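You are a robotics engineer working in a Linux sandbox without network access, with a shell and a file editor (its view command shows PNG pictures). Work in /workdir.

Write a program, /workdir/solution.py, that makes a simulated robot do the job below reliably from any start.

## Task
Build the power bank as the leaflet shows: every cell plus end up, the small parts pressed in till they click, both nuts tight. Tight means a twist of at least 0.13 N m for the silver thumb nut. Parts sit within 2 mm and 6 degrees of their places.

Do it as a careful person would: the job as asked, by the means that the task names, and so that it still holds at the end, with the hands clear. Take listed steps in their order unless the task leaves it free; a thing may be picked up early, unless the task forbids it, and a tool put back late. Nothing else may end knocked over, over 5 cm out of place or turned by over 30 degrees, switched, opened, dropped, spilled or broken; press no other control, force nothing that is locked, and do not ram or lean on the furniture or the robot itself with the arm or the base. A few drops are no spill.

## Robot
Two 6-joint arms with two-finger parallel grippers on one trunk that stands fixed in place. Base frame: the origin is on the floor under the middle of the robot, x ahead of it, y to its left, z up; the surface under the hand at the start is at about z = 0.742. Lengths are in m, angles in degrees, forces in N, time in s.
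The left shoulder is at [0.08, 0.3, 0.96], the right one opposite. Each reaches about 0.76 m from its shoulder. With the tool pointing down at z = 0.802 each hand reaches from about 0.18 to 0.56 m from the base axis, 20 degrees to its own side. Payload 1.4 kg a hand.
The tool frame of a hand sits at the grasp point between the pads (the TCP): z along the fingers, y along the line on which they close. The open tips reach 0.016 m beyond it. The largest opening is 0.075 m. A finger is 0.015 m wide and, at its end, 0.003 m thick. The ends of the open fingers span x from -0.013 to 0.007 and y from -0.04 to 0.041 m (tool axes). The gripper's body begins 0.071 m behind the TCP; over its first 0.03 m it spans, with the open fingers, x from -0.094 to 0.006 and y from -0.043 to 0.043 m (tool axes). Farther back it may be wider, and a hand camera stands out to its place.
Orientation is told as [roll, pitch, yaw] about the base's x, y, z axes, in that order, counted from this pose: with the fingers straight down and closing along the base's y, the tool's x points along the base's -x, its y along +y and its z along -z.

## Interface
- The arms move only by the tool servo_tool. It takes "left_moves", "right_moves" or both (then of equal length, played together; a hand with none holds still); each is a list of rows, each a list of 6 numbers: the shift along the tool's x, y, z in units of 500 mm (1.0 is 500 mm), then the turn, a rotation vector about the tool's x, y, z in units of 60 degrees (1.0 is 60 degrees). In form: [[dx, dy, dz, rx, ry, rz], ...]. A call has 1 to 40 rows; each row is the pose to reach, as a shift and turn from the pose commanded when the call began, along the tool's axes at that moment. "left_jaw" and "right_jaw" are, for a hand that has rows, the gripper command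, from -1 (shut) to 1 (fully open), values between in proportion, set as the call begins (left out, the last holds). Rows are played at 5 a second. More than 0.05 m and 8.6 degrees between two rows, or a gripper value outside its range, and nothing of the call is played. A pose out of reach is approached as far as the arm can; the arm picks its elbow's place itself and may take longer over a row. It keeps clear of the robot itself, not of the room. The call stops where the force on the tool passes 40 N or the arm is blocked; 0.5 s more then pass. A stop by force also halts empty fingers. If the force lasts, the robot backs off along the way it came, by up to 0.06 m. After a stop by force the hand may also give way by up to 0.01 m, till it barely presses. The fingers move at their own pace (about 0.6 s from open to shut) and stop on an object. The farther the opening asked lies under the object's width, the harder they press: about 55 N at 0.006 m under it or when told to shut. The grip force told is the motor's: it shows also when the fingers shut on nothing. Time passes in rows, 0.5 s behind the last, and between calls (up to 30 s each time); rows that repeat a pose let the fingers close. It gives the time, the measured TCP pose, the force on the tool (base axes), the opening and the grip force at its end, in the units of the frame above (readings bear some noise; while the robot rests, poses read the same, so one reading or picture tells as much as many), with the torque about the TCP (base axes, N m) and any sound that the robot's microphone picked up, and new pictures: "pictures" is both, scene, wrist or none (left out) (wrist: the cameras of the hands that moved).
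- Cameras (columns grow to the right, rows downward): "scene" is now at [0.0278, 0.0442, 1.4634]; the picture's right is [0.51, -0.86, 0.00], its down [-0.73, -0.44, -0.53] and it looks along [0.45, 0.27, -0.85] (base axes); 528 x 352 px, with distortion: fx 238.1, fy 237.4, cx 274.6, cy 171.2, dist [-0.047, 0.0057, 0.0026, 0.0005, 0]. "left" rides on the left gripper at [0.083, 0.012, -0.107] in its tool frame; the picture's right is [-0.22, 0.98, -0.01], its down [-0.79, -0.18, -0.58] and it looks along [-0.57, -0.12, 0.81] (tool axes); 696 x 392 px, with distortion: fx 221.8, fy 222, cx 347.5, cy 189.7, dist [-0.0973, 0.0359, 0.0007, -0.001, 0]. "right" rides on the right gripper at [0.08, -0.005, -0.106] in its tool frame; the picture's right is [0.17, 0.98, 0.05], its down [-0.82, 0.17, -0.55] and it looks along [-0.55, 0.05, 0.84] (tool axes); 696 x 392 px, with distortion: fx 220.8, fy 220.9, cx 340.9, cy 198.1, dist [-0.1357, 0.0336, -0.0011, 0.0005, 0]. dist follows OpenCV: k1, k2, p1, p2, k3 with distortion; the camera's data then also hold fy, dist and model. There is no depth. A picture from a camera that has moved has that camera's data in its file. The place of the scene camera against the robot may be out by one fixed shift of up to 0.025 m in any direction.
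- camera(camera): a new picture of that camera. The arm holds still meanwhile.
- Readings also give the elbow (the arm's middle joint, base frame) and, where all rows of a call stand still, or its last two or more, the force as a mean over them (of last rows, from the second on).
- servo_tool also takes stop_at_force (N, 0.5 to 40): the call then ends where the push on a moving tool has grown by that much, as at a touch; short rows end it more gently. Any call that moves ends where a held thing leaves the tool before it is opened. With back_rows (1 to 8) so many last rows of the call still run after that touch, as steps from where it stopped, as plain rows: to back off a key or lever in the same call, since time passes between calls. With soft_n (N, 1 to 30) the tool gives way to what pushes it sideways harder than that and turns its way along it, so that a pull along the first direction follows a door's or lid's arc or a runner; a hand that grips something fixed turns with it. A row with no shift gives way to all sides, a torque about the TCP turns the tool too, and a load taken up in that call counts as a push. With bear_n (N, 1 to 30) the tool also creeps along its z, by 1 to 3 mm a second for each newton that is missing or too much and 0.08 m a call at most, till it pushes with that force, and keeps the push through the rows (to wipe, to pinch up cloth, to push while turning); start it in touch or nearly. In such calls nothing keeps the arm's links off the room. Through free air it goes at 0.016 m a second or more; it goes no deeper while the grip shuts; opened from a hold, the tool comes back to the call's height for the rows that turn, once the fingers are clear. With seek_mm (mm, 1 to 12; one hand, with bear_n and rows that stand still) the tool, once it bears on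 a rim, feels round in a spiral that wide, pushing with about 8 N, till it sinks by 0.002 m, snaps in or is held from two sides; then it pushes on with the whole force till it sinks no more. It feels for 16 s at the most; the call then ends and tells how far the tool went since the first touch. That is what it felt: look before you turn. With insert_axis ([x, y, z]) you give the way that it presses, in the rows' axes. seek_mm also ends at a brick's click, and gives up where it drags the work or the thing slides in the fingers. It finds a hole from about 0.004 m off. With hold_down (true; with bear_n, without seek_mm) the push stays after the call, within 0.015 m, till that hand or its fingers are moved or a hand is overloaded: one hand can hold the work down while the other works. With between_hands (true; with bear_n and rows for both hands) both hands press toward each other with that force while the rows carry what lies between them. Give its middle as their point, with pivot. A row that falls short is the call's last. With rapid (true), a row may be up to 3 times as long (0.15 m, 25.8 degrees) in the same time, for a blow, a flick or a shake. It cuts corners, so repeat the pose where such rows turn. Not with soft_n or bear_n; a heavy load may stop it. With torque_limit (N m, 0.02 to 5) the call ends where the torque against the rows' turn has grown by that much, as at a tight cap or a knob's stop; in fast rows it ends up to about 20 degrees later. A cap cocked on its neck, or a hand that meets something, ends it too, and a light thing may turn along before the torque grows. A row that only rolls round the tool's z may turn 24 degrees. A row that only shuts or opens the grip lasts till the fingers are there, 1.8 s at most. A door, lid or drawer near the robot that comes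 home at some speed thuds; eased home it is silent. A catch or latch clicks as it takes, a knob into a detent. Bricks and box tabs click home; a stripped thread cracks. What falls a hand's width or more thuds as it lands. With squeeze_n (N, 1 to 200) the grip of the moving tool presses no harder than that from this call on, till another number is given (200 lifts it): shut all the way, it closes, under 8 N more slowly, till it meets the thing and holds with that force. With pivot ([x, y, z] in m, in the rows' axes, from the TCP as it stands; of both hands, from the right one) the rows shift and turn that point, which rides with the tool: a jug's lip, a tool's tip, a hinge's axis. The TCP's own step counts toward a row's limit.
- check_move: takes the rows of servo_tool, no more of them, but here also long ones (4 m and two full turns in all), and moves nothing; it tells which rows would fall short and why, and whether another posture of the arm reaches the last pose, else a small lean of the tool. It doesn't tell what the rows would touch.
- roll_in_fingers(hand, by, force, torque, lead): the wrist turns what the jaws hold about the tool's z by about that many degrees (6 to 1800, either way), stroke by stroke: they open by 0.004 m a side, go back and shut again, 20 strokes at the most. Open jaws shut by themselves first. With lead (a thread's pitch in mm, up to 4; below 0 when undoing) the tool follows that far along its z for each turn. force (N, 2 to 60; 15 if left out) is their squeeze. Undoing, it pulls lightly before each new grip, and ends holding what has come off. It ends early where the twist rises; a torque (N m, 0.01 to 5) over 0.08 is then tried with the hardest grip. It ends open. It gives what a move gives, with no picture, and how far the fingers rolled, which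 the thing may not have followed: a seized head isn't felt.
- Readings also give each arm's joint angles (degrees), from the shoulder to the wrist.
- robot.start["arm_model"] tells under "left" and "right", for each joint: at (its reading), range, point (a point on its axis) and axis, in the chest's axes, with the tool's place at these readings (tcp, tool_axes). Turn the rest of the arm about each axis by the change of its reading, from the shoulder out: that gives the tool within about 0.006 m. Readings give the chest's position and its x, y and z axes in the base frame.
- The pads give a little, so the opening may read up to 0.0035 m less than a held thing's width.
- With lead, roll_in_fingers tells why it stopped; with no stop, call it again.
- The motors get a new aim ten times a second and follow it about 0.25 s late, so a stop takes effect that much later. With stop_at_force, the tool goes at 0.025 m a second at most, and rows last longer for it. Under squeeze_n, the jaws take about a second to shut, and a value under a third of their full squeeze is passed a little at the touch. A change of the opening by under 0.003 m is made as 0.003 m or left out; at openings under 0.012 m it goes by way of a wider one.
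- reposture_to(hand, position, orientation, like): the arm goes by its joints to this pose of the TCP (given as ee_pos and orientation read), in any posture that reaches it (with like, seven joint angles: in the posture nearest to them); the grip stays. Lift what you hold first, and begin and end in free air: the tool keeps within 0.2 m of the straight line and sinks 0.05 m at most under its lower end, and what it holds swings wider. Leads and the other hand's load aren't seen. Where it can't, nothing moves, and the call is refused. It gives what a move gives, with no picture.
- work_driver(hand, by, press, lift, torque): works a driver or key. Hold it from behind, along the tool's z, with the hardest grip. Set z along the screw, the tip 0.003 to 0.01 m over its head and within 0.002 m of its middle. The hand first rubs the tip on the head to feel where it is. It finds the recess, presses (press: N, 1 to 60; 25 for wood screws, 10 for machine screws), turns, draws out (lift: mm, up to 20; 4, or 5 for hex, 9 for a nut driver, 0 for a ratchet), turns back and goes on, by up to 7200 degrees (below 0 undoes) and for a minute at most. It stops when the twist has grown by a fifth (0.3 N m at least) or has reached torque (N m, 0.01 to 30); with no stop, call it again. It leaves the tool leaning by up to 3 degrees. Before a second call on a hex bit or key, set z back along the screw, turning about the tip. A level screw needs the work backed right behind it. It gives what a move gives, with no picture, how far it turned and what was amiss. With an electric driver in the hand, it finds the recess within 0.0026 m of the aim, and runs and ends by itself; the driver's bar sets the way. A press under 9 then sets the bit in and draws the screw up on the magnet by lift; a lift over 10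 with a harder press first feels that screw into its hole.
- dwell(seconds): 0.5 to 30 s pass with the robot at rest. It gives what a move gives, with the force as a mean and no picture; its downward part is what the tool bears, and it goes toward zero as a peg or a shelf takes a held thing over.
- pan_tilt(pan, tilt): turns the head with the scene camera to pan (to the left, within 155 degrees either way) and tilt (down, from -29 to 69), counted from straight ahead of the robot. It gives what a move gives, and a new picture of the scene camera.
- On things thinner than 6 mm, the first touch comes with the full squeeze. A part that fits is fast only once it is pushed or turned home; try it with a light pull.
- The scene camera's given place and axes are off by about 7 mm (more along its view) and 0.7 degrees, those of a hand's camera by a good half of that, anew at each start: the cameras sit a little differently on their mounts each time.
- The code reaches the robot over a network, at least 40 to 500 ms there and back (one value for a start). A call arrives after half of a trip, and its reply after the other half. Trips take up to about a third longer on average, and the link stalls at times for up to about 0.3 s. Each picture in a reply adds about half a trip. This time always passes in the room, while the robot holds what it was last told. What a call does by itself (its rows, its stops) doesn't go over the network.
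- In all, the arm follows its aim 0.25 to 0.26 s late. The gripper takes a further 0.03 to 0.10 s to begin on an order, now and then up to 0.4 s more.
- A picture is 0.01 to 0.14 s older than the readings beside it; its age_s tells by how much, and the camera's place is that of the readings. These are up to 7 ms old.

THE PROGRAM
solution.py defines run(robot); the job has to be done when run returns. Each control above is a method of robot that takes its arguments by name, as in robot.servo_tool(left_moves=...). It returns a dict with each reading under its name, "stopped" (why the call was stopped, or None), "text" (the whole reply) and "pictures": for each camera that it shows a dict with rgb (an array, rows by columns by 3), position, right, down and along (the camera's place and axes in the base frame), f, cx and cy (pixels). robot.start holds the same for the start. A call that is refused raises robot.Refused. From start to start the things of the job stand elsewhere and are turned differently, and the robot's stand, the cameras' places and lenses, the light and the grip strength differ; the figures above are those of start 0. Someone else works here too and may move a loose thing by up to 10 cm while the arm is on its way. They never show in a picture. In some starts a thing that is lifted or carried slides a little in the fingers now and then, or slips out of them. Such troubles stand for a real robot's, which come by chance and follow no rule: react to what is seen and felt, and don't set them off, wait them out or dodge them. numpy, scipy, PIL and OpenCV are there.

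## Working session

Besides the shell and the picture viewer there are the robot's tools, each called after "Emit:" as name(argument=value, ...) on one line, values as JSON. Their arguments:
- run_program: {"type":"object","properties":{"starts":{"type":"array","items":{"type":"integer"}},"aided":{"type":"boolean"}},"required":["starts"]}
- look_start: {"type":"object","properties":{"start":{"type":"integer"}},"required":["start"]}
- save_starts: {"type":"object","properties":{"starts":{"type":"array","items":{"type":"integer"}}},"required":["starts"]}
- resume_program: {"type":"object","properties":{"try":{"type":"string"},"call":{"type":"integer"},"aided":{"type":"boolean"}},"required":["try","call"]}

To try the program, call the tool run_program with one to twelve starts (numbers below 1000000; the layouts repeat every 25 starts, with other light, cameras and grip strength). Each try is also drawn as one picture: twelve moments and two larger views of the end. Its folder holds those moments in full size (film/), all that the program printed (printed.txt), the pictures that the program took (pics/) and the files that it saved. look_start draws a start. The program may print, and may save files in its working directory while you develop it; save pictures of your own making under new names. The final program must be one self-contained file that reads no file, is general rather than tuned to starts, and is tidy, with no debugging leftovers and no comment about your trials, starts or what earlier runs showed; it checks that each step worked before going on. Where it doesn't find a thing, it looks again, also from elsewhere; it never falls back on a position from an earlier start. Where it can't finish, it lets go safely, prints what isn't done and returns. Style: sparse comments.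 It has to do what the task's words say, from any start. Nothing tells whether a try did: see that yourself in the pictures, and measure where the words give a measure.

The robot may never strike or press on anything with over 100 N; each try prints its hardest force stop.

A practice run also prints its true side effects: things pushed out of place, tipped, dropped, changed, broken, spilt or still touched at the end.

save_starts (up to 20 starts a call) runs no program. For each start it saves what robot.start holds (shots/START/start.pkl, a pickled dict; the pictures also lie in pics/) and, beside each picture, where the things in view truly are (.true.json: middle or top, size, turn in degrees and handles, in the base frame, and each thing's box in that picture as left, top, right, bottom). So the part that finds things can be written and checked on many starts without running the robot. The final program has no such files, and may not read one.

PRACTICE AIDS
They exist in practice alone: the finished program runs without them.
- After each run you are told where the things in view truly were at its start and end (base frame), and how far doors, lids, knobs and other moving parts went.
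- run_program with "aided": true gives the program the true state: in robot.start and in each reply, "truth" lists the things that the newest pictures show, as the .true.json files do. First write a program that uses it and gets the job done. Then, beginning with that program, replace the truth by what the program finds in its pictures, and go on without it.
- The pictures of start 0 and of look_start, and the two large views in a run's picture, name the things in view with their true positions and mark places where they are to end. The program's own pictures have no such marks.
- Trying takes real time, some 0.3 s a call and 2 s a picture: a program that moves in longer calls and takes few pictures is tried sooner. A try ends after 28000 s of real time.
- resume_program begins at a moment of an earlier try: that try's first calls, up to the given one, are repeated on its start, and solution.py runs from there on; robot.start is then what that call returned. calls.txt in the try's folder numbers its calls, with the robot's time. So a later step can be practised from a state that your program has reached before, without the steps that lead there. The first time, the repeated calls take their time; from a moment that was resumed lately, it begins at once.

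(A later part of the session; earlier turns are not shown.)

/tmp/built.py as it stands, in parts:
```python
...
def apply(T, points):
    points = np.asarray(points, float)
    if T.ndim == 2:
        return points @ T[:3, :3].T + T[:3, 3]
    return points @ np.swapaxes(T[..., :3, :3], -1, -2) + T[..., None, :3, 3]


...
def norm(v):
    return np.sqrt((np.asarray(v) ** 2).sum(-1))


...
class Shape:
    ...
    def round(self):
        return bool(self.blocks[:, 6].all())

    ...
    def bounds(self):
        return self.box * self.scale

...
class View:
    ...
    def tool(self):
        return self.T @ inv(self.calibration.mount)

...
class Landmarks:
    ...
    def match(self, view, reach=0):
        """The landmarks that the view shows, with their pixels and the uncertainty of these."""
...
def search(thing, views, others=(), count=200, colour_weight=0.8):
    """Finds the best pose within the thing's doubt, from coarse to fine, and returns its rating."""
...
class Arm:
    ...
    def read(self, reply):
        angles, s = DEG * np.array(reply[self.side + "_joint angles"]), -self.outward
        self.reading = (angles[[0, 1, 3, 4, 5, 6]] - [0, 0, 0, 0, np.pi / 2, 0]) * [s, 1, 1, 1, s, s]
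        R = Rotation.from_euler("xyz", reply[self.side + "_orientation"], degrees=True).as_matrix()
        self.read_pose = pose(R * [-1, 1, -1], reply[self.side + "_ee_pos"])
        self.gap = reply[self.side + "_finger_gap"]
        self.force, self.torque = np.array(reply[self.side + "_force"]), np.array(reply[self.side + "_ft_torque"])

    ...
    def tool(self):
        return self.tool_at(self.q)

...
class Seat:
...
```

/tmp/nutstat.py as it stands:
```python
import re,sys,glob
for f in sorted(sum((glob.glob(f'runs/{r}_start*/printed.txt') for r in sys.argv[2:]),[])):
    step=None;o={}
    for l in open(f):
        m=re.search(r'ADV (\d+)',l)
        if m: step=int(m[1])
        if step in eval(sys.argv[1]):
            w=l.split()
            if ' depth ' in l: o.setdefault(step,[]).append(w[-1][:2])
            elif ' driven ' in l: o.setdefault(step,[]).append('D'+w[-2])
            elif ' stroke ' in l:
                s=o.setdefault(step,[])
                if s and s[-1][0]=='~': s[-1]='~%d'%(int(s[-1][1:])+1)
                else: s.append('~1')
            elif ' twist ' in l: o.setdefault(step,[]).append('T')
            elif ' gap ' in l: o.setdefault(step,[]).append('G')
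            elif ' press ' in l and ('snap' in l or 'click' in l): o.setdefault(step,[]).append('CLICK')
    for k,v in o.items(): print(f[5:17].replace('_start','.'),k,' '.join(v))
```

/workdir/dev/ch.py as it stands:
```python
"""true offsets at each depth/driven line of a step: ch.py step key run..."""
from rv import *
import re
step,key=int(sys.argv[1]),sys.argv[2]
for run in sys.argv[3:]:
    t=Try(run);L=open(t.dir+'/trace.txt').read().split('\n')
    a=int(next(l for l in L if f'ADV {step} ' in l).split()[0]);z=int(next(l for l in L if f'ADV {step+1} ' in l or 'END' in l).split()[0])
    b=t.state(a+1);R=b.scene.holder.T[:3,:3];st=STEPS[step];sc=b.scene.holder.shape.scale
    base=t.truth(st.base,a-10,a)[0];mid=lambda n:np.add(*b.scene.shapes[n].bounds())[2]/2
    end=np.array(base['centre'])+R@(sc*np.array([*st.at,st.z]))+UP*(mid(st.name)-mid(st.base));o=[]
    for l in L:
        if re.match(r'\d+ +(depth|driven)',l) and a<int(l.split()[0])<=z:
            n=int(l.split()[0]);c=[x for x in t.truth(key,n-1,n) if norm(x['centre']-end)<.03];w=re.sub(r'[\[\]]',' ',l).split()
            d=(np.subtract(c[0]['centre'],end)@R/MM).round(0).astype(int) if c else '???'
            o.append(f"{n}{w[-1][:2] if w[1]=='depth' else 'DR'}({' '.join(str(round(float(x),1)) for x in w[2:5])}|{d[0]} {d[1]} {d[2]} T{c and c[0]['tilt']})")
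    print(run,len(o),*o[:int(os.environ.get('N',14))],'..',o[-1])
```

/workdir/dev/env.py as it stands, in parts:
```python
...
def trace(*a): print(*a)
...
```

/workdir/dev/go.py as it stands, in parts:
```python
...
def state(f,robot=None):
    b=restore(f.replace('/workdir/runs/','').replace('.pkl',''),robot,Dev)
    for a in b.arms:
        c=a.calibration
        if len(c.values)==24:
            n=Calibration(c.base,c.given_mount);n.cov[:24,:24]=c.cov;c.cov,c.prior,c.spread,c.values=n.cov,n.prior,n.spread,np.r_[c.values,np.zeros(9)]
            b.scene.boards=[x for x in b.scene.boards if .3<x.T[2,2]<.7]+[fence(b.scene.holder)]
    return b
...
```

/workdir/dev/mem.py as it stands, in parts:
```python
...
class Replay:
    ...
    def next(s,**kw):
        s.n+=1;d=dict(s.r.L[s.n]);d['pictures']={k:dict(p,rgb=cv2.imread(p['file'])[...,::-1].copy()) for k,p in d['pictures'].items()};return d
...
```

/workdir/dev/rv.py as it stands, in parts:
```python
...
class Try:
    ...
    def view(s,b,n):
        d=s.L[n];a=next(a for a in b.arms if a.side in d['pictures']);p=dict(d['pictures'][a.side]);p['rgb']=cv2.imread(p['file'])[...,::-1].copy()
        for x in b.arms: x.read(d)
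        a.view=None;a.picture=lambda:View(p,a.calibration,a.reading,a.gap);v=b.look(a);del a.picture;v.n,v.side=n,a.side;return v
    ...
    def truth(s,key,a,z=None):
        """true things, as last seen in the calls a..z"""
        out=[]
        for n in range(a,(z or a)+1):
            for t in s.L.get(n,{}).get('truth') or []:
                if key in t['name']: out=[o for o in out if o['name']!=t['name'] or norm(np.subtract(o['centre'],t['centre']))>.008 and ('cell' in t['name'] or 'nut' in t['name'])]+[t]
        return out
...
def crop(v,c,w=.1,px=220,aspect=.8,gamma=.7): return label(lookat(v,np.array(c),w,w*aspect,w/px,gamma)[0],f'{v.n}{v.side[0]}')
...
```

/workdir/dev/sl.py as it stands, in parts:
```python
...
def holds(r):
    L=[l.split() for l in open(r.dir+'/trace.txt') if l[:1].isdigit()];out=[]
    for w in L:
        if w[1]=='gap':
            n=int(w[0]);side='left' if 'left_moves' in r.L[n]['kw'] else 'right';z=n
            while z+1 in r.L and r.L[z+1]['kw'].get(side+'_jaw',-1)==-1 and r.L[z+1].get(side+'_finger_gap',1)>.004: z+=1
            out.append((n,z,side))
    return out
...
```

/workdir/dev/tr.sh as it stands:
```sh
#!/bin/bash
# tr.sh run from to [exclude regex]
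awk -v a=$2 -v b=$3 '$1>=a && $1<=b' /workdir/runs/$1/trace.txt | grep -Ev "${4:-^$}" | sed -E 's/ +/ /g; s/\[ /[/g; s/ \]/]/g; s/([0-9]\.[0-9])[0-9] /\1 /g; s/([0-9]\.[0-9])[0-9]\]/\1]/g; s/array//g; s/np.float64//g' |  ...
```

```bash
cd /workdir && sed -i 's/printed.txt/trace.txt/' /tmp/nutstat.py && cp /tmp/nutstat.py dev/ks.py && python dev/ks.py '(14,15)' 047 048 049 | sed 's/se se/S/g; s/st st/R/g; s/ho/H/g' | cut -c1-170; python dev/ks.py '(16,17)' 047 048 049 | sed 's/se se/S/g; s/st st/R/g; s/ho/H/g' | cut -c1-170;  python dev/ch.py 14 nut 049.224 049.209 049.212;  python dev/ch.py 15 nut 049.223 049.209
```

```text
047.102 14 G se ~10 T
047.102 15 G se ~14 T ~3 T
047.103 14 G se ~11 T
047.108 14 G se ~11 T
047.108 15 G se ~10 T
047.110 14 G S ~11 T ~2 T ~2 T
047.110 15 G S H R ~16 T ~3 T ~3 T ~3 T ~3 T ~3 T ~3 T ~3 T
047.122 14 G se ~10 T ~2 T
047.122 15 G
048.209 14 G S H D5.3 ~18 T
048.209 15 G S D4.3 ~14 T ~3 T ~3 T ~3 T ~3 T ~4 T ~4 T ~5 T ~3 T ~3 T ~3 T ~3 T ~3 T ~3 T ~3 T ~3 T ~3 T ~3 T
048.211 14 G S H R D3.9 ~9 T ~2 T
048.211 15 G S D4.4 ~9 T
048.213 14 G se D5.2 ~11 T
048.213 15 G se D5.2 ~11 T
048.214 14 G se D4.4 ~12 T
048.214 15 G se D4.3 ~15 T
048.217 14 G S D5.2 ~11 T ~2 T
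048.217 15 G S H D6.1 st D5.2 ~3 T ~2 T ~2 T ~2 T ~2 T
048.222 14 G S D1.4 ~11 T
048.222 15 G G G se D4.5 ~12 T
048.223 14 G S D4.7 ~10 T
048.223 15 G S H st D3.6 G
049.200 14 G se D4.5 ~10 T
049.200 15 G G G G
049.205 14 G S H D5.6 R S D3.7 D3.8 S D5.2 ~11 T ~2 T
049.205 15 G S D5.7 H D5.4 ~18 T ~3 T ~3 T
049.206 14 G S H D4.5 ~12 T ~3 T
049.206 15 G G G G G G G G G
049.209 14 G G S D5.3 ~20 T ~2 T ~3 T ~1 T
049.209 15 G G S D5.1 ~16 T ~3 T ~3 T
049.212 14 G S H D5.0 ~18 T ~3 T ~3 T ~3 T ~3 T ~3 T ~3 T ~3 T ~3 T ~3 T
049.212 15 G S H D5.0 ~16 T ~3 T
049.218 14 G se D4.8 ~8 T ~2 T
049.218 15 G se D3.9 ~9 T
049.221 14 G se D5.2 ~11 T
049.221 15 G se D4.7 ~11 T
049.223 14 G S H D3.7 ~10 T
049.223 15 G S D4.2 ~14 T ~3 T ~3 T ~3 T ~3 T ~3 T ~3 T ~3 T ~3 T
049.224 14 G S H R S H R S H G S G S D5.8 D5.7 ~12 T ~2 T
049.224 15 G S H R D5.9 S H R D5.8 ~14 T ~2 T
047.102 16 G S H CLICK
047.102 17 G S CLICK
047.108 16 G se CLICK
047.108 17 G se CLICK
048.211 16 G S D1.1 CLICK
048.211 17 G S D2.0 CLICK
048.213 16 G S D1.7 CLICK
048.213 17 G se D2.5 CLICK
048.214 16 G S H R D-0.4 CLICK
048.214 17 G S
048.217 16 G S H D6.0 D0.9 S H R S D-0.9 G G G G S D1.5 CLICK
048.217 17 G se D2.1 CLICK
048.222 16 G S D8.6 H D4.6 R D3.9 CLICK
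048.222 17 G S D1.6 CLICK
049.205 16 G S G G G G S H R S H D1.8
049.209 16 G G
049.218 16 G S H D2.8 CLICK
049.218 17 G se D2.7 CLICK
049.221 16 G S D1.2 CLICK
049.221 17 G S H D0.9 se D2.7 CLICK
049.224 16 G S D0.8 CLICK
049.224 17 G S D1.0 CLICK
049.224 19 731se(0.1 0.8 -0.7|0 -3 6 T0) 735se(2.1 2.1 -0.8|-1 -2 6 T1) 754ho(-1.4 -0.4 1.0|0 -2 6 T0) 767st(0.4 0.2 0.1|0 -3 7 T2) 771st(-0.9 -0.2 -0.9|-1 -2 6 T0) 782se(0.2 0.4 -0.2|-1 -2 6 T0) 786se(1.1 0.8 -0.5|-1 -2 6 T0) 801ho(0.1 -0.3 -1.4|0 -3 6 T0) 814st(0.3 0.4 -0.7|0 -2 6 T1) 818st(0.3 1.3 -0.8|-1 -2 6 T0) 833se(0.3 0.0 -0.5|-1 -2 6 T0) 837se(1.5 0.3 -0.7|-1 -2 6 T0) 848ho(0.8 0.6 -1.4|0 -3 6 T0) 895se(-0.5 0.2 4.0|-1 -2 6 T0) .. 982DR(0.4 5.7 1.8|-1 -3 6 T0)
049.209 3 1263se(0.3 0.6 -1.4|0 -3 5 T0) 1267se(1.4 1.6 -2.2|-1 -2 5 T0) 1270DR(0.6 5.3 0.5|-1 -2 5 T0) .. 1270DR(0.6 5.3 0.5|-1 -2 5 T0)
049.212 4 1334se(0.3 0.4 -1.7|1 -1 5 T0) 1338se(2.0 0.2 -1.8|0 0 5 T0) 1351ho(-0.2 0.0 -2.3|1 -1 5 T0) 1354DR(0.6 5.0 2.8|1 -1 5 T0) .. 1354DR(0.6 5.0 2.8|1 -1 5 T0)
049.223 3 1840se(-0.1 -1.6 -1.9|0 -1 5 T2) 1844se(3.7 -2.6 -3.0|0 1 4 T1) 1847DR(1.6 4.2 1.5|1 -1 4 T0) .. 1847DR(1.6 4.2 1.5|1 -1 4 T0)
049.209 3 1666se(0.4 0.4 -2.0|0 3 5 T0) 1670se(-0.5 -0.7 -2.2|-1 4 5 T0) 1673DR(0.5 5.1 1.1|-1 4 5 T0) .. 1673DR(0.5 5.1 1.1|-1 4 5 T0)
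```

```bash
cd /workdir && sed -n '/"nut"/,+8p' src/05_shape.py | head -40; grep -n STUDS src/05_shape.py; for s in 14 15; do N=4 python dev/ch.py $s nut 047.102 047.108 047.110 048.209 048.211 048.213 048.214 048.217 048.222 048.223 049.205 049.218 049.221 049.224 2>&1 | sed -E 's/\([-0-9.]+ [-0-9.]+ /(/g' | cut -c1-200; done
```

```text
         "lamp chip": 1, "button": 1, "dome": 1, "port block": 1, "nut": 2}
ON_RISERS = "contact plate", "top plate", "charge board", "lamp chip"
# The angles about its x at which a part can also come to rest.
LIES = {"pink cell": [90], "green cell": [90], "sleeve": [90], "contact plate": [180], "charge board": [180],
        "lamp chip": [180, 90], "port block": [180, 90], "nut": [180, 90, 57], "button": [180, 90, 67], "dome": [180, 90, 62]}


def make_shapes():
    shapes = {name: Shape(name) for name in ("holder", "jig", "holder in jig", "rack", *PARTS)}
    nut = shapes["nut"].block(3.6, 12.6, 19.8, weights=(1, 0.3, 0.3)).block(0, 3.6, 15, weights=(0.5, 0.2, 1))
    nut.rim(13, 4.7, weight=2).rim(0, 4.7, weight=2)
    nut.paint("white", (-4.5, 4.5), (-4.5, 4.5), (0, 12.5)).paint("dim", [0], [0], (0, 13))
    button = shapes["button"].block(6, 14, 12.3, weights=(1, 1, 0.7)).block(0, 6, 7.2, weights=(0, 1, 1))
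    button.paint("red", (-3.5, 3.5), (-3.5, 3.5), (8, 12)).paint("red", (-1.5, 1.5), (-1.5, 1.5), [2])
    dome = shapes["dome"].block(6, 13.2, 25.8, weights=(0.8, 1, 0.8)).block(0, 6, 19.4, weights=(0, 1, 1)).cap(13.2, 18.3, 25.8)
    dome.paint("white", (-7, 0, 7), (-7, 0, 7), [12]).paint("white", (-5, 5), (-5, 5), [3])
    for name, angles in LIES.items():
        shapes[name].lies += list(rot(0, DEG * np.array(angles)))
139:STUDS = (-49.0, 0.0), (49.0, 0.0)
158:        for at in STUDS:
174:    for side, at in zip((-1, 1), STUDS):
199:    for at in STUDS:
047.102 1 797se(-2.5|1 1 4 T0) .. 797se(-2.5|1 1 4 T0)
047.108 1 748se(-2.5|-1 -1 5 T0) .. 748se(-2.5|-1 -1 5 T0)
047.110 2 918se(-0.7|0 -4 6 T1) 922se(-2.6|0 -3 6 T0) .. 922se(-2.6|0 -3 6 T0)
048.209 4 1003se(-1.2|1 -2 5 T0) 1007se(-1.8|1 -1 5 T0) 1030ho(-2.2|1 -2 6 T0) 1033DR(1.0|1 -1 5 T0) .. 1033DR(1.0|1 -1 5 T0)
048.211 6 1114se(-0.8|1 -1 7 T1) 1118se(-0.8|2 1 7 T6) 1129ho(-1.8|1 -2 5 T7) 1142st(-1.8|1 -3 6 T5) .. 1147DR(2.6|1 -2 4 T0)
048.213 2 650se(-2.1|-1 -1 6 T0) 657DR(3.0|-1 -1 6 T0) .. 657DR(3.0|-1 -1 6 T0)
048.214 2 1344se(-2.1|-1 -1 5 T0) 1347DR(0.7|-1 -1 5 T0) .. 1347DR(0.7|-1 -1 5 T0)
048.217 3 891se(0.8|1 -1 7 T1) 895se(-2.1|0 -1 5 T1) 901DR(1.6|0 -1 5 T1) .. 901DR(1.6|0 -1 5 T1)
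048.222 3 1182se(-1.7|0 -1 5 T0) 1186se(-3.2|0 0 4 T0) 1189DR(14.4|0 0 4 T0) .. 1189DR(14.4|0 0 4 T0)
048.223 3 1034se(-1.7|0 0 5 T1) 1038se(-2.4|0 1 4 T1) 1043DR(1.1|0 1 4 T1) .. 1043DR(1.1|0 1 4 T1)
049.205 13 935se(-0.8|-1 0 5 T0) 939se(-1.6|0 1 5 T0) 954ho(-2.1|0 1 5 T0) 957DR(0.5|0 1 5 T0) .. 1026DR(1.3|0 1 5 T0)
049.218 2 769se(-2.9|-1 0 4 T0) 770DR(1.7|-1 0 4 T0) .. 770DR(1.7|-1 0 4 T0)
049.221 2 1004se(-2.3|-2 -2 5 T0) 1007DR(3.1|-2 -2 5 T0) .. 1007DR(3.1|-2 -2 5 T0)
049.224 19 731se(-0.7|0 -3 6 T0) 735se(-0.8|-1 -2 6 T1) 754ho(1.0|0 -2 6 T0) 767st(0.1|0 -3 7 T2) .. 982DR(1.8|-1 -3 6 T0)
047.102 1 914se(-2.7|1 -3 4 T0) .. 914se(-2.7|1 -3 4 T0)
047.108 1 848se(-2.5|1 1 5 T0) .. 848se(-2.5|1 1 5 T0)
047.110 5 1090se(-1.3|0 2 6 T0) 1094se(-1.9|-1 3 6 T0) 1107ho(-7.7|6 -8 1 T9) 1114st(-1.4|1 0 7 T2) .. 1118st(-2.1|0 2 6 T0)
048.209 3 1240se(-1.9|0 3 5 T0) 1244se(-2.5|-1 4 5 T0) 1247DR(3.0|-1 4 5 T0) .. 1247DR(3.0|-1 4 5 T0)
048.211 3 1268se(-0.0|1 1 7 T1) 1272se(-3.6|0 3 4 T0) 1273DR(1.0|0 3 4 T0) .. 1273DR(1.0|0 3 4 T0)
048.213 2 742se(-2.2|1 0 6 T0) 745DR(0.5|1 1 6 T0) .. 745DR(0.5|1 1 6 T0)
048.214 2 1450se(-3.3|-1 0 4 T0) 1453DR(1.9|-1 0 4 T0) .. 1453DR(1.9|-1 0 4 T0)
048.217 6 1061se(0.0|0 1 6 T0) 1065se(-1.0|0 3 6 T0) 1083ho(-5.1|-1 2 6 T0) 1086DR(4.1|-1 2 6 T0) .. 1107DR(0.3|0 2 6 T0)
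048.222 2 1334se(-3.6|-1 -1 4 T0) 1335DR(3.8|-1 -1 4 T0) .. 1335DR(3.8|-1 -1 4 T0)
048.223 5 1169se(-1.0|2 -2 6 T2) 1173se(-3.0|-1 1 4 T0) 1184ho(-10.1|9 -14 1 T6) 1197st(-2.1|2 -4 6 T2) .. 1200DR(10.5|1 -2 6 T1)
049.205 5 1189se(-1.4|0 0 5 T0) 1193se(-2.6|0 1 5 T0) 1196DR(3.1|0 1 5 T0) 1209ho(-2.2|1 0 5 T0) .. 1212DR(2.3|1 0 5 T0)
049.218 2 893se(-3.2|0 -1 4 T1) 894DR(0.9|0 -1 4 T1) .. 894DR(0.9|0 -1 4 T1)
049.221 2 1101se(-2.4|-1 1 6 T0) 1104DR(1.9|-1 1 6 T0) .. 1104DR(1.9|-1 1 6 T0)
049.224 12 1148se(-1.4|1 2 6 T0) 1152se(-1.8|1 2 6 T0) 1166ho(-2.1|4 7 6 T1) 1180st(-1.5|0 2 6 T1) .. 1243DR(1.3|0 2 6 T1)
```

```bash
cd /workdir && dev/r <<'E'
import re
for run in ['047.110','048.209','048.211','048.217','048.222','048.223','049.205','049.212','049.224','048.214','049.221']:
    t=Try(run);L=open(t.dir+'/trace.txt').read().split('\n');step=None;S={}
    for l in L:
        m=re.match(r'(\d+) ADV (\d+)',l)
        if m: S[int(m[1])]=int(m[2])
    for n,d in t.L.items():
        if 'seek_mm' in str(d.get('args') or d.get('kw') or ''):
            st=S[max(k for k in S if k<=n)]
            if st<14: continue
            tx=d.get('text','')
            if run=='047.110' and st==14: print(tx[:900])
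            m=re.search(r'[^.\n]*(felt|sank|held from|seek)[^\n]*',tx)
            print(run,st,n,round(d['time']-t.L[n-1]['time']),m and m[0][-150:])
E
```

```text
time: 2472.3
left_ee_pos: [0.506, 0.1505, 0.8591]
left_orientation: [-1.7, -45.8, 42.0]
left_force: [-3.7, 4.0, 6.1]
left_mean force: [-0.89, 0.62, 7.42]
left_ft_torque: [0.12, -0.03, -0.1]
left_finger_gap: 0.0167
left_gripper_force: 31.6
left_joint angles: [28.6, 35.0, 0.0, 92.3, 31.8, 131.8, 61.8]
left_elbow: [0.21, 0.2178, 1.176]
right_ee_pos: [0.5734, 0.0107, 0.9381]
right_orientation: [2.0, -53.6, 40.1]
right_force: [-3.7, -2.1, -0.5]
right_mean force: [-3.83, -2.21, -0.29]
right_ft_torque: [0.01, -0.01, -0.04]
right_finger_gap: 0.0296
right_gripper_force: 0.1
right_joint angles: [28.6, 39.6, 0.0, 74.9, 12.7, 78.8, -6.9]
right_elbow: [0.225, -0.2101, 1.1641]
left joints allow a turn about the tool's z of: [20.0, -50.0]
the left tool went since the first touch: [-0.0001, -0.0002, -0.0022]
chest position: [-0.0, -0.0001, 0.96]
chest axes: [[1.0, 0.0, 0.0001], [0.0, 1.0, 0.0], [-0.0001Traceback (most recent call last):
  File "/tmp/r_23620.py", line 16, in <module>
    print(run,st,n,round(d['time']-t.L[n-1]['time']),m and m[0][-150:])
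                                   ~~~~~~~~^^^^^^^^
KeyError: 'time'
```

```bash
cd /workdir && dev/r <<'E'
import re
for run in ['047.110','048.209','048.211','048.217','048.222','048.223','049.205','049.212','049.224','048.214','049.221']:
    t=Try(run);L=open(t.dir+'/trace.txt').read().split('\n');step=None;S={}
    for l in L:
        m=re.match(r'(\d+) ADV (\d+)',l)
        if m: S[int(m[1])]=int(m[2])
    o=[]
    T=lambda d:float(re.search(r'time: ([\d.]+)',d['text'])[1])
    for n,d in t.L.items():
        if 'seek_mm' in str(d.get('args') or d.get('kw') or ''):
            st=S[max(k for k in S if k<=n)]
            if st<14: continue
            tx=d.get('text','')
            if run=='047.110' and st==14: print(tx[900:],list(d))
            m=re.search(r'first touch: (.*)',tx)
            o.append(f"{st}@{n} {T(d)-T(t.L[n-2]):.0f}s {m and (np.array(eval(m[1]))/MM).round(1)}")
    print(run,*o)
E
```

```text
, 0.0, 1.0]]
head pan, tilt: [25.1, 49.8]
stops so far: 1 ['stopped', 'text', 'time', 'left_ee_pos', 'left_orientation', 'left_force', 'left_mean force', 'left_ft_torque', 'left_finger_gap', 'left_gripper_force', 'left_joint angles', 'left_elbow', 'right_ee_pos', 'right_orientation', 'right_force', 'right_mean force', 'right_ft_torque', 'right_finger_gap', 'right_gripper_force', 'right_joint angles', 'right_elbow', "left joints allow a turn about the tool's z of", 'the left tool went since the first touch', 'chest position', 'chest axes', 'head pan, tilt', 'stops so far', 'truth', 'call', 'n', 'kw', 'pics', 'tag', 'pictures']
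047.110 14@919 18s [-0.1 -0.2 -2.2] 15@1091 19s [ 0.   0.1 -0.7]
048.209 14@1004 19s [-0.3 -0.4 -1.3] 15@1241 18s [ 0.3  0.1 -0.9]
048.211 14@1115 18s [-0.4 -0.3  0.1] 15@1269 18s [ 0.8 -0.5 -3.1] 16@1355 18s [-0.3 -0.2 -0.2] 17@1414 18s [-0.4  0.  -4.5]
048.217 14@892 18s [ 0.3 -0.3 -1.1] 15@1062 18s [-0.1 -0.1 -1.3] 16@1357 18s [ 0.4 -1.  -0.9] 16@1398 19s [ 0.9 -3.1 -5. ] 16@1465 18s [ 0.5  0.3 -0.5] 16@1606 18s [-0.2  0.1  0. ]
048.222 14@1183 18s [ 0.2  0.  -1.5] 16@1428 18s [ 0.7 -1.  -2.4] 17@1528 18s [ 0.2  0.2 -0.6]
048.223 14@1035 18s [ 0.7 -0.1 -0.1] 15@1170 18s [-0.3  0.3 -0.3]
049.205 14@936 18s [ 0.  -0.2 -1.2] 14@990 18s [ 1.1  0.  -0.4] 14@1020 18s [ 0.2 -0.1 -1.1] 15@1190 18s [ 0.2  0.  -1.1] 16@1630 18s [ 0.4  0.1 -0.8] 16@1776 18s [-0.1  0.   0. ] 16@1830 18s [ 0.1  0.1 -0.1]
049.212 14@1335 18s [ 0.4  0.1 -0.4] 15@1827 18s [ 0.6  0.  -0.3]
049.224 14@732 19s [-0.1  0.  -0.4] 14@783 18s [-0.2 -0.2 -0.7] 14@834 18s [-0.1 -0.1 -0.7] 14@896 18s [ 0.  -0.2 -0.9] 14@969 18s [ 0.3 -0.3 -1.1] 15@1149 18s [ 0.4 -0.2 -0.5] 15@1199 18s [ 1.2 -0.2 -0.2] 16@1388 18s [-0.7  0.3 -4.6] 17@1435 18s [ 0.   0.  -0.6]
048.214 16@1571 18s [ 0.3  0.1 -0.5] 17@1652 15s [-0.7  0.1 -5.6]
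049.221 16@1227 18s [ 0.2 -0.1 -0.2] 17@1279 20s [ 0.1  0.4 -2.1]
```

```bash
cd /workdir && dev/r <<'E'
import re
for run,step in [('049.212',14),('049.223',15),('049.209',14)]:
    t=Try(run);L=open(t.dir+'/trace.txt').read().split('\n')
    a=int(next(l for l in L if f'ADV {step} ' in l).split()[0]);z=int(next(l for l in L if f'ADV {step+1} ' in l or 'END' in l).split()[0])
    b=t.state(a+1);R=b.scene.holder.T[:3,:3];st=STEPS[step];sc=b.scene.holder.shape.scale
    base=t.truth(st.base,a-10,a)[0];mid=lambda n:np.add(*b.scene.shapes[n].bounds())[2]/2
    end=np.array(base['centre'])+R@(sc*np.array([*st.at,st.z]))+UP*(mid(st.name)-mid(st.base));o=[]
    print(run,end,[round(norm((end-x.base)[:2]),3) for x in b.arms])
    for l in L:
        if re.match(r'\d+ +(stroke|twist)',l) and a<int(l.split()[0])<=z:
            n=int(l.split()[0]);c=[x for x in t.truth('nut',n-1,n+4) if norm(x['centre']-end)<.03];w=re.sub(r'[\[\]]',' ',l).split()
            side='l' if 'left_moves' in t.L[n]['kw'] else 'r'
            tr=f"z{(c[0]['centre'][2]-end[2])/MM:.0f} y{c[0]['yaw']:.0f}" if c else ''
            o.append(f"{n}{side} g{w[2]}({' '.join(str(round(float(x))) for x in w[3:6])}) {tr};" if w[1]=='stroke' else f"\n   T {w[2]} {' '.join(x.strip('.') for x in w[5:])} {tr}|")
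    print(*o[:46])
E
```

```text
049.212 [0.52 0.04 0.85] [np.float64(0.527), np.float64(0.572)]
1377l g17.4(0 2 -1) z5 y-31; 1381l g17.7(1 2 0) z4 y-166; 1385l g17.7(0 0 -1) z4 y59; 1389l g17.7(0 1 -1) z4 y-76; 1393l g17.7(1 2 1) z4 y-76; 1403l g17.7(1 3 -1) z3 y14; 1407l g17.7(1 2 -1) z3 y-121; 1411l g17.7(1 2 0) z3 y104; 1415l g17.7(1 1 1) z2 y-31; 1419l g17.7(0 0 1) z2 y-31; 1433l g17.7(1 3 -2) z2 y59; 1437l g17.7(1 1 0) z2 y-76; 1441l g17.7(0 1 0) z1 y149; 1445l g17.7(0 0 0) z1 y14; 1449l g17.7(1 1 0) z1 y14; 1459l g17.7(0 2 1) z-0 y115; 1463l g18.3(1 2 1) z-0 y112; 1467l g18.0(0 -1 0) z-0 y112; 
   T 0.06 44 z-0 y111| 1489r g0.0(1 -5 10) z-0 y101; 1494l g17.4(0 -1 -1) z-0 y97; 1498r g0.0(2 -7 9) z-0 y97; 
   T 0.07 52 z-0 y97| 1523r g0.0(3 -5 12) z-0 y97; 1539l g18.0(0 3 -2) z-0 y94; 1543r g0.0(2 -8 9) z-0 y94; 
   T 0.05 44 z-0 y94| 1566l g18.3(0 0 -1) z-0 y79; 1570l g18.3(1 1 0) z-0 y77; 1574l g18.3(0 1 -2) z-0 y77; 
   T 0.05 42 z-0 y77| 1596r g0.0(3 -7 8) z-0 y76; 1601l g18.0(0 -4 1) z-0 y74; 1605l g18.3(0 1 0) z-0 y74; 
   T 0.04 47 z-0 y74| 1629l g18.3(0 1 -1) z-0 y44; 1633l g18.3(0 1 0) z-0 y44; 1637l g18.3(1 1 1) z-0 y44; 
   T 0.06 45 z-0 y44| 1669l g18.3(0 1 0) z-0 y44; 1673l g18.3(0 0 -1) z-0 y43; 1677l g18.3(0 1 0) z-0 y43; 
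   T 0.06 47 z-0 y44| 1701r g0.0(2 -8 8) z-0 y43; 1706l g18.3(1 2 -1) z-0 y42; 1710l g18.3(0 1 -1) z-0 y42;
049.223 [0.54 0.06 0.85] [np.float64(0.541), np.float64(0.603)]
1893l g19.2(0 1 0) z3 y129; 1897l g18.9(0 0 -3) z3 y-9; 1901l g18.9(-1 0 -2) z3 y-150; 1905l g18.9(-1 0 -3) z2 y67; 1909l g18.2(0 1 -2) z2 y67; 1919l g17.6(0 0 0) z2 y151; 1923l g17.9(0 1 -1) z2 y16; 1927l g17.9(0 0 -2) z1 y-119; 1931l g17.9(0 0 -2) z1 y106; 1935l g17.9(0 0 -1) z1 y106; 1945l g17.9(0 2 -1) z-0 y-164; 1949l g17.9(-1 0 -1) z-0 y61; 1953l g17.9(-1 0 -2) z-0 y-73; 1957l g17.9(-1 0 -2) z-0 y-73; 
   T 0.06 2 4 7 10 10 9 11 5 11 1 7 3 7 3 6 4 z-0 y-114| 2001l g17.9(0 0 0) z-0 y-115; 2005l g17.9(0 0 -1) z-0 y-116; 2009l g17.9(0 0 0) z-0 y-116; 
   T 0.06 8 6 12 8 9 4 9 9 11 8 5 7 8 8 10 9 z-0 y-156| 2053l g18.2(0 1 -1) z-0 y-157; 2057l g18.2(0 1 -1) z-0 y-157; 2061l g18.2(0 1 -2) z-0 y-157; 
   T 0.04 10 6 5 4 8 8 7 8 11 11 9 8 12 12 15 10 z-0 y164| 2105l g18.6(-1 1 0) z-0 y164; 2109l g18.6(-1 1 -1) z-0 y164; 2113l g18.6(-1 1 -1) z-0 y164; 
   T 0.04 10 8 11 8 10 11 8 12 6 8 9 12 12 11 12 11 z-0 y126| 2153l g18.9(-1 1 -2) z-0 y126; 2157l g18.9(-1 0 -1) z-0 y127; 2161l g18.9(-1 0 0) z-0 y127; 
   T 0.05 20 8 7 8 4 11 10 7 11 11 12 7 10 7 4 2 z-0 y102| 2205l g17.9(-1 0 0) z-0 y103; 2209l g17.9(0 0 -1) z-0 y103; 2213l g17.6(-1 -5 -1) z-0 y104; 
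   T 0.07 23 6 7 8 6 7 6 3 6 9 11 8 9 12 12 14 z-0 y67| 2255l g17.9(0 2 -1) z-0 y67; 2259l g18.2(-1 1 1) z-0 y68; 2263l g18.2(-1 3 -2) z-0 y68; 
   T 0.05 10 12 8 12 9 12 15 15 12 12 15 13 15 12 13 16 z-0 y30| 2303l g18.6(0 2 -1) z-0 y31; 2307l g18.6(0 0 0) z-0 y32; 2311l g18.6(-1 0 0) z-0 y32; 
   T 0.06 21 23 22 14 18 13 11 3 8 20 10 15 9 9 14 16 z-0 y20| 2353l g17.9(0 -1 1) z-0 y21; 2357l g17.9(0 0 0) z-0 y22; 2361l g17.9(0 0 0) z-0 y23;
049.209 [0.55 0.03 0.85] [np.float64(0.559), np.float64(0.591)]
1290r g17.9(1 5 -2) z5 y42; 1294r g17.9(1 5 -3) z5 y-91; 1298r g18.2(2 5 -3) z4 y139; 1302r g18.5(2 5 -3) z4 y42; 1306r g17.9(-1 6 0) z4 y42; 1316r g17.9(3 5 0) z4 y134; 1320r g18.1(1 5 -4) z3 y4; 1324r g18.5(1 6 -3) z3 y-120; 1328r g19.1(0 5 -5) z3 y131; 1332r g17.9(1 6 -2) z3 y131; 1340r g17.7(2 5 4) z2 y-139; 1344r g17.9(2 5 -1) z2 y87; 1348r g17.9(1 6 -3) z2 y-49; 1352r g17.9(3 4 0) z1 y176; 1356r g17.9(2 5 -1) z1 y176; 1362r g17.9(1 5 -1) z1 y-94; 1366r g17.9(2 4 -1) z-0 y140; 1370r g18.6(2 5 -2) z2 y138; 1375r g0.0(-7 5 3) z-0 y138; 1394r g0.0(-3 3 4) z-0 y137; 
   T 0.07 -3 3 4 3 2 1 6 1 6 7 2 7 3 11 10 8 z-0 y98| 1442r g0.0(-1 0 7) z3 y98; 1451r g0.0(-3 0 5) z3 y98; 
   T 0.06 0 2 3 -0 3 0 8 1 2 5 6 5 6 8 5 6 z-0 y60| 1496r g0.0(-2 -2 5) z2 y60; 1509r g0.0(-2 -1 7) z2 y60; 1514r g0.5(-3 -1 7) z-0 y60; 
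   T 0.04 9 6 3 2 9 5 2 -5 -6 1 8 21 9 12 12 8 z-0 y39| 1566r g0.0(-5 5 4) z-0 y40; 
   T 0.07 27 24 25 z-0 y39|
```

```bash
cd /workdir && dev/r <<'E'
t=Try('049.212')
for n in list(range(1468,1490))+list(range(1640,1664)):
    d=t.L[n]
    if d['call']=='camera': continue
    c=[x for x in t.truth('nut',n) if norm(np.subtract(x['centre'],[.52,.04,.85]))<.03]
    print(n,len(d['kw'].get('left_moves',[])),d['kw'].get('squeeze_n',''),d['left_finger_gap'],d['left_force'],d['left_ft_torque'],d['left_joint angles'],d['left_orientation'],c and c[0]['yaw'])
E
W=120 dev/tr.sh 049_start212 1700 1800 'trim|miss|stroke'
```

```text
1468 40  0.036 [-4.4, 3.6, -0.6] [-0.04, -0.03, -0.07] [35.6, 44.8, 0.0, 74.2, 34.6, 119.7, 45.2] [-0.2, -38.8, 16.8] 112.0
1469 10  0.036 [-3.5, 3.4, -0.3] [-0.01, -0.03, -0.06] [37.4, 58.9, 0.0, 46.4, 65.9, 128.7, 75.4] [0.7, -39.5, 40.8] 112.0
1470 15  0.036 [4.4, -3.7, 0.4] [0.1, 0.06, 0.05] [33.7, 39.7, 0.0, 84.6, 21.3, 109.8, 27.0] [-0.5, -39.1, -0.3] 112.0
1471 18  0.036 [-1.5, 0.0, 0.4] [0.05, 0.0, 0.01] [33.5, 39.6, 0.0, 84.9, 21.5, 109.7, 26.8] [-0.3, -38.7, -0.6] 112.0
1473 15  0.036 [1.2, -0.4, 0.3] [-0.01, 0.02, 0.03] [33.6, 39.5, 0.0, 84.8, 21.6, 109.4, 27.0] [-0.7, -38.6, -0.3] 112.0
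1475 3  0.036 [2.3, -1.9, -0.1] [0.03, 0.04, 0.02] [33.4, 39.5, 0.0, 85.4, 20.5, 108.3, 24.9] [-0.4, -38.6, -2.6] 112.0
1476 3  0.036 [2.5, -2.2, -0.7] [0.04, -0.04, 0.05] [33.1, 39.4, 0.0, 86.0, 19.6, 106.8, 22.8] [-0.4, -38.4, -4.9] 112.0
1477 3  0.036 [3.3, -2.4, 0.1] [0.02, 0.05, 0.07] [32.8, 39.2, 0.0, 86.5, 18.8, 105.1, 20.4] [-0.3, -38.2, -7.4] 112.0
1478 3  0.036 [2.8, -2.2, -0.7] [0.06, 0.05, 0.02] [32.4, 39.1, 0.0, 86.8, 18.2, 103.4, 18.1] [-0.3, -38.0, -9.9] 112.0
1479 7 50 0.0258 [2.5, -3.0, 0.0] [0.14, -0.01, 0.22] [32.4, 38.8, 0.0, 87.4, 17.4, 103.3, 18.0] [-0.6, -38.4, -9.8] 112.0
1480 3  0.0258 [3.2, -5.0, 0.9] [0.17, 0.06, 0.47] [32.4, 38.6, 0.0, 87.8, 16.9, 102.8, 17.6] [-0.9, -38.5, -10.2] 111.0
1481 2  0.0258 [-0.2, -0.5, 0.1] [0.1, -0.04, 0.2] [32.6, 38.6, 0.0, 87.8, 16.9, 103.0, 17.7] [-0.7, -38.6, -10.3] 111.0
1482 4  0.0357 [-1.8, 0.8, 0.1] [0.01, -0.03, 0.01] [32.6, 38.7, 0.0, 87.7, 17.2, 103.1, 17.8] [-0.6, -38.4, -10.2] 111.0
1483 4  0.0357 [-2.2, 0.4, -2.4] [-0.04, -0.04, -0.01] [32.4, 35.8, 0.0, 84.0, 23.7, 103.0, 17.8] [-0.6, -38.5, -10.1] 111.0
1484 29  0.0357 [3.8, -3.2, 0.5] [0.03, 0.06, -0.01] [37.7, 56.7, 0.0, 47.4, 65.9, 129.0, 75.3] [-0.8, -40.0, 41.5] 111.0
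1486 20  0.0357 [0.0, 1.0, 0.7] [0.03, 0.01, -0.03] [37.4, 58.2, 0.0, 48.1, 64.4, 128.7, 75.3] [0.1, -39.6, 41.1] 111.0
1488 40 15 0.0 [-0.5, -0.2, -0.5] [0.02, -0.1, 0.07] [26.9, 36.9, 0.0, 88.9, 14.3, 78.8, -12.0] [-1.0, -41.2, -42.5] 102.0
1489 0  0.0 [-0.6, 0.3, 0.2] [-0.01, -0.03, -0.02] [27.0, 36.9, 0.0, 88.9, 14.2, 78.8, -11.9] [-0.9, -41.3, -42.6] 102.0
1640 15  0.0362 [5.6, -4.2, -1.8] [0.06, 0.04, 0.08] [33.9, 39.6, 0.0, 84.6, 21.7, 110.0, 27.1] [-0.3, -38.9, -0.5] 44.0
1641 18  0.0362 [0.7, -1.1, -0.1] [0.01, 0.01, -0.01] [33.8, 39.6, 0.0, 85.0, 21.3, 109.8, 27.1] [-0.5, -38.9, -0.4] 44.0
1643 17  0.0362 [2.6, -1.8, 1.1] [0.01, 0.06, 0.05] [33.7, 39.3, 0.0, 85.9, 20.8, 109.7, 26.9] [-0.4, -38.8, -0.5] 44.0
1645 17  0.0362 [-0.2, 1.5, 0.3] [0.0, 0.08, -0.03] [33.7, 39.0, 0.0, 84.9, 21.7, 109.9, 27.1] [-0.5, -39.1, -0.3] 44.0
1647 17  0.0362 [1.6, -1.4, 0.5] [0.05, 0.01, -0.02] [33.8, 39.1, 0.0, 85.3, 21.1, 110.0, 27.2] [-0.6, -39.2, -0.1] 44.0
1649 15  0.0362 [-2.0, 0.6, -0.3] [-0.01, -0.02, 0.01] [33.9, 39.2, 0.0, 85.1, 21.8, 110.4, 27.4] [0.0, -39.0, -0.2] 44.0
1651 3  0.0362 [4.0, -2.5, -0.4] [0.03, 0.06, 0.07] [33.7, 39.1, 0.0, 86.1, 20.5, 108.9, 25.1] [0.2, -38.7, -2.7] 44.0
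1652 3  0.0362 [2.5, -3.0, 0.5] [0.06, 0.04, 0.09] [33.3, 39.1, 0.0, 86.5, 19.6, 107.1, 22.7] [0.2, -38.4, -5.3] 44.0
1653 3  0.0362 [2.8, -2.0, -0.7] [0.04, 0.06, 0.04] [33.0, 38.6, 0.0, 87.6, 18.0, 105.7, 20.5] [0.0, -38.7, -7.4] 44.0
1654 3  0.0362 [3.8, -2.9, -0.8] [0.0, 0.02, 0.02] [32.5, 38.3, 0.0, 88.2, 17.1, 103.7, 17.9] [-0.1, -38.6, -10.0] 44.0
1655 7 50 0.0258 [4.7, -3.8, 0.7] [0.13, 0.0, 0.17] [32.5, 38.3, 0.0, 88.2, 16.9, 103.3, 17.8] [-0.5, -38.6, -10.1] 44.0
1656 3  0.0258 [3.3, -4.9, 0.2] [0.12, 0.02, 0.49] [32.4, 38.2, 0.0, 88.3, 16.8, 102.9, 17.6] [-0.7, -38.6, -10.3] 44.0
1657 2  0.0258 [-2.7, 0.9, 1.0] [0.09, -0.1, 0.15] [32.5, 38.3, 0.0, 88.2, 16.9, 103.1, 17.7] [-0.6, -38.6, -10.2] 44.0
1658 4  0.0357 [-2.6, 0.8, -1.1] [0.01, -0.06, 0.03] [32.5, 38.3, 0.0, 88.2, 16.9, 103.1, 17.8] [-0.6, -38.5, -10.1] 44.0
1659 5  0.0357 [-1.9, 1.1, -1.9] [-0.03, -0.07, 0.02] [32.4, 35.3, 0.0, 81.2, 26.9, 103.1, 17.7] [-0.6, -38.6, -10.1] 44.0
1660 28  0.0357 [0.5, -0.6, 0.8] [0.01, 0.07, -0.01] [37.6, 57.4, 0.0, 44.3, 67.3, 128.7, 75.6] [-2.5, -39.9, 42.8] 44.0
1662 22  0.0357 [-4.0, 4.0, -0.3] [-0.07, -0.01, 0.03] [37.5, 58.0, 0.0, 48.1, 64.7, 128.6, 75.3] [0.2, -39.5, 40.9] 44.0
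1700 STOP stopped in row 40 (left hand): the held thing left the tool; the commanded pose is now the measured one 
1721 twist 0.0 [0. 0. 46.]
1743 STOP stopped in row 28 (left hand): the held thing left the tool; the commanded pose is now the measured one 
1764 twist 0.0 [0. 0. 47.]
1774 STOP stopped in row 40 (left hand): the held thing left the tool; the commanded pose is now the measured one 
1800 twist 0.0 [0. 0. 30. 72.]
```

```bash
cd /workdir && sed -n '135,142p;190,206p' src/05_shape.py; W=120 dev/tr.sh 049_start212 1640 1665; dev/r <<'E'
t=Try('049.212');b=t.state(1400)
seat=Seat(STEPS[14],b.scene);c=seat.at()[:3,3]
ims=[]
for n in (1472,1474,1487,1650):
    v=t.view(b,n);a=b.arms[0]
    ims.append(crop(v,c,.1,690));print(n,(apply(inv(seat.at()),a.tool[:3,3])/MM).round(1),v.support)
out(ims)
E
```

```text
        outside = np.hypot(np.maximum(flat, 0), np.maximum(d[..., 2], 0))
        return (outside + np.minimum(np.maximum(flat, d[..., 2]), 0)).min(-1)


STUDS = (-49.0, 0.0), (49.0, 0.0)
POCKETS = [(x, y) for y in (10.5, -10.5) for x in (-31.5, -10.5, 10.5, 31.5)]
BUTTON_AT, LAMP_AT, PORT_AT = (-26.0, 0.0), (-2.0, 0.0), (24.0, 0.0)
PARTS = {"pink cell": 4, "green cell": 4, "sleeve": 1, "contact plate": 1, "top plate": 1, "charge board": 1,
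    sleeve = shapes["sleeve"].rim(70, 116, 54).rim(70, 112, 49.6, weight=0.5).rim(0, 116, 54)
    for x, y in corners((-57.6, -26.6), (57.6, 26.6)):
        sleeve.line((x, y, 0), (x, y, 70))
    for side in (-1, 1):
        sleeve.solid(0, 70, 114, 2, (0, 26 * side)).solid(0, 70, 2, 52, (57 * side, 0))
    sleeve.paint("teal", (-50, -17, 17, 50), (-26, 26), (10, 35, 60))
    top = shapes["top plate"].block(0, 6, 116.1, 54.1, weights=(1, 0, 1))
    top.rim(6, 7.5, at=BUTTON_AT).rim(6, 20.3, at=LAMP_AT).rim(6, 19.2, 33.4, at=PORT_AT)
    top.paint("black", (-52, -38, -24, 40, 52), (-21, -10, 10, 21), [4])
    for at in STUDS:
        top.rim(6, 4.8, at=at)
    nut = shapes["nut"].block(3.6, 12.6, 19.8, weights=(1, 0.3, 0.3)).block(0, 3.6, 15, weights=(0.5, 0.2, 1))
    nut.rim(13, 4.7, weight=2).rim(0, 4.7, weight=2)
    nut.paint("white", (-4.5, 4.5), (-4.5, 4.5), (0, 12.5)).paint("dim", [0], [0], (0, 13))
    button = shapes["button"].block(6, 14, 12.3, weights=(1, 1, 0.7)).block(0, 6, 7.2, weights=(0, 1, 1))
    button.paint("red", (-3.5, 3.5), (-3.5, 3.5), (8, 12)).paint("red", (-1.5, 1.5), (-1.5, 1.5), [2])
    dome = shapes["dome"].block(6, 13.2, 25.8, weights=(0.8, 1, 0.8)).block(0, 6, 19.4, weights=(0, 1, 1)).cap(13.2, 18.3, 25.8)
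1642 miss [1.1 -0.3 -1.3] 1.4 178
1644 miss [-1.3 -0.2 -2.8] 1.5 171
1646 miss [1.4 1. 3.4] 1.9 186
1648 miss [0.1 -1.1 1.2] 0.8 187
1648 trim [0.1 -1.0 1.1 0.0] 187
1650 trim [-0.2 0.4 1.3 -0.2] 191
1656 twist 0.0 [0. 0. 45.]
1663 miss [-0.9 -1.2 1.6] 1.7 331
1665 miss [0.4 -1.8 -1.3] 0.7 319
1665 trim [0.3 -1.6 -1.2 0.2] 319
1472 [-0.4 -3.8 17.8] 185.24854485454898
1474 [ 0.6 -4.1 18. ] 177.4498344088215
1487 [ 4.1 -3.2 18.6] 321.176115580197
1650 [-0.4 -5.3 20. ] 190.49119750928764
```

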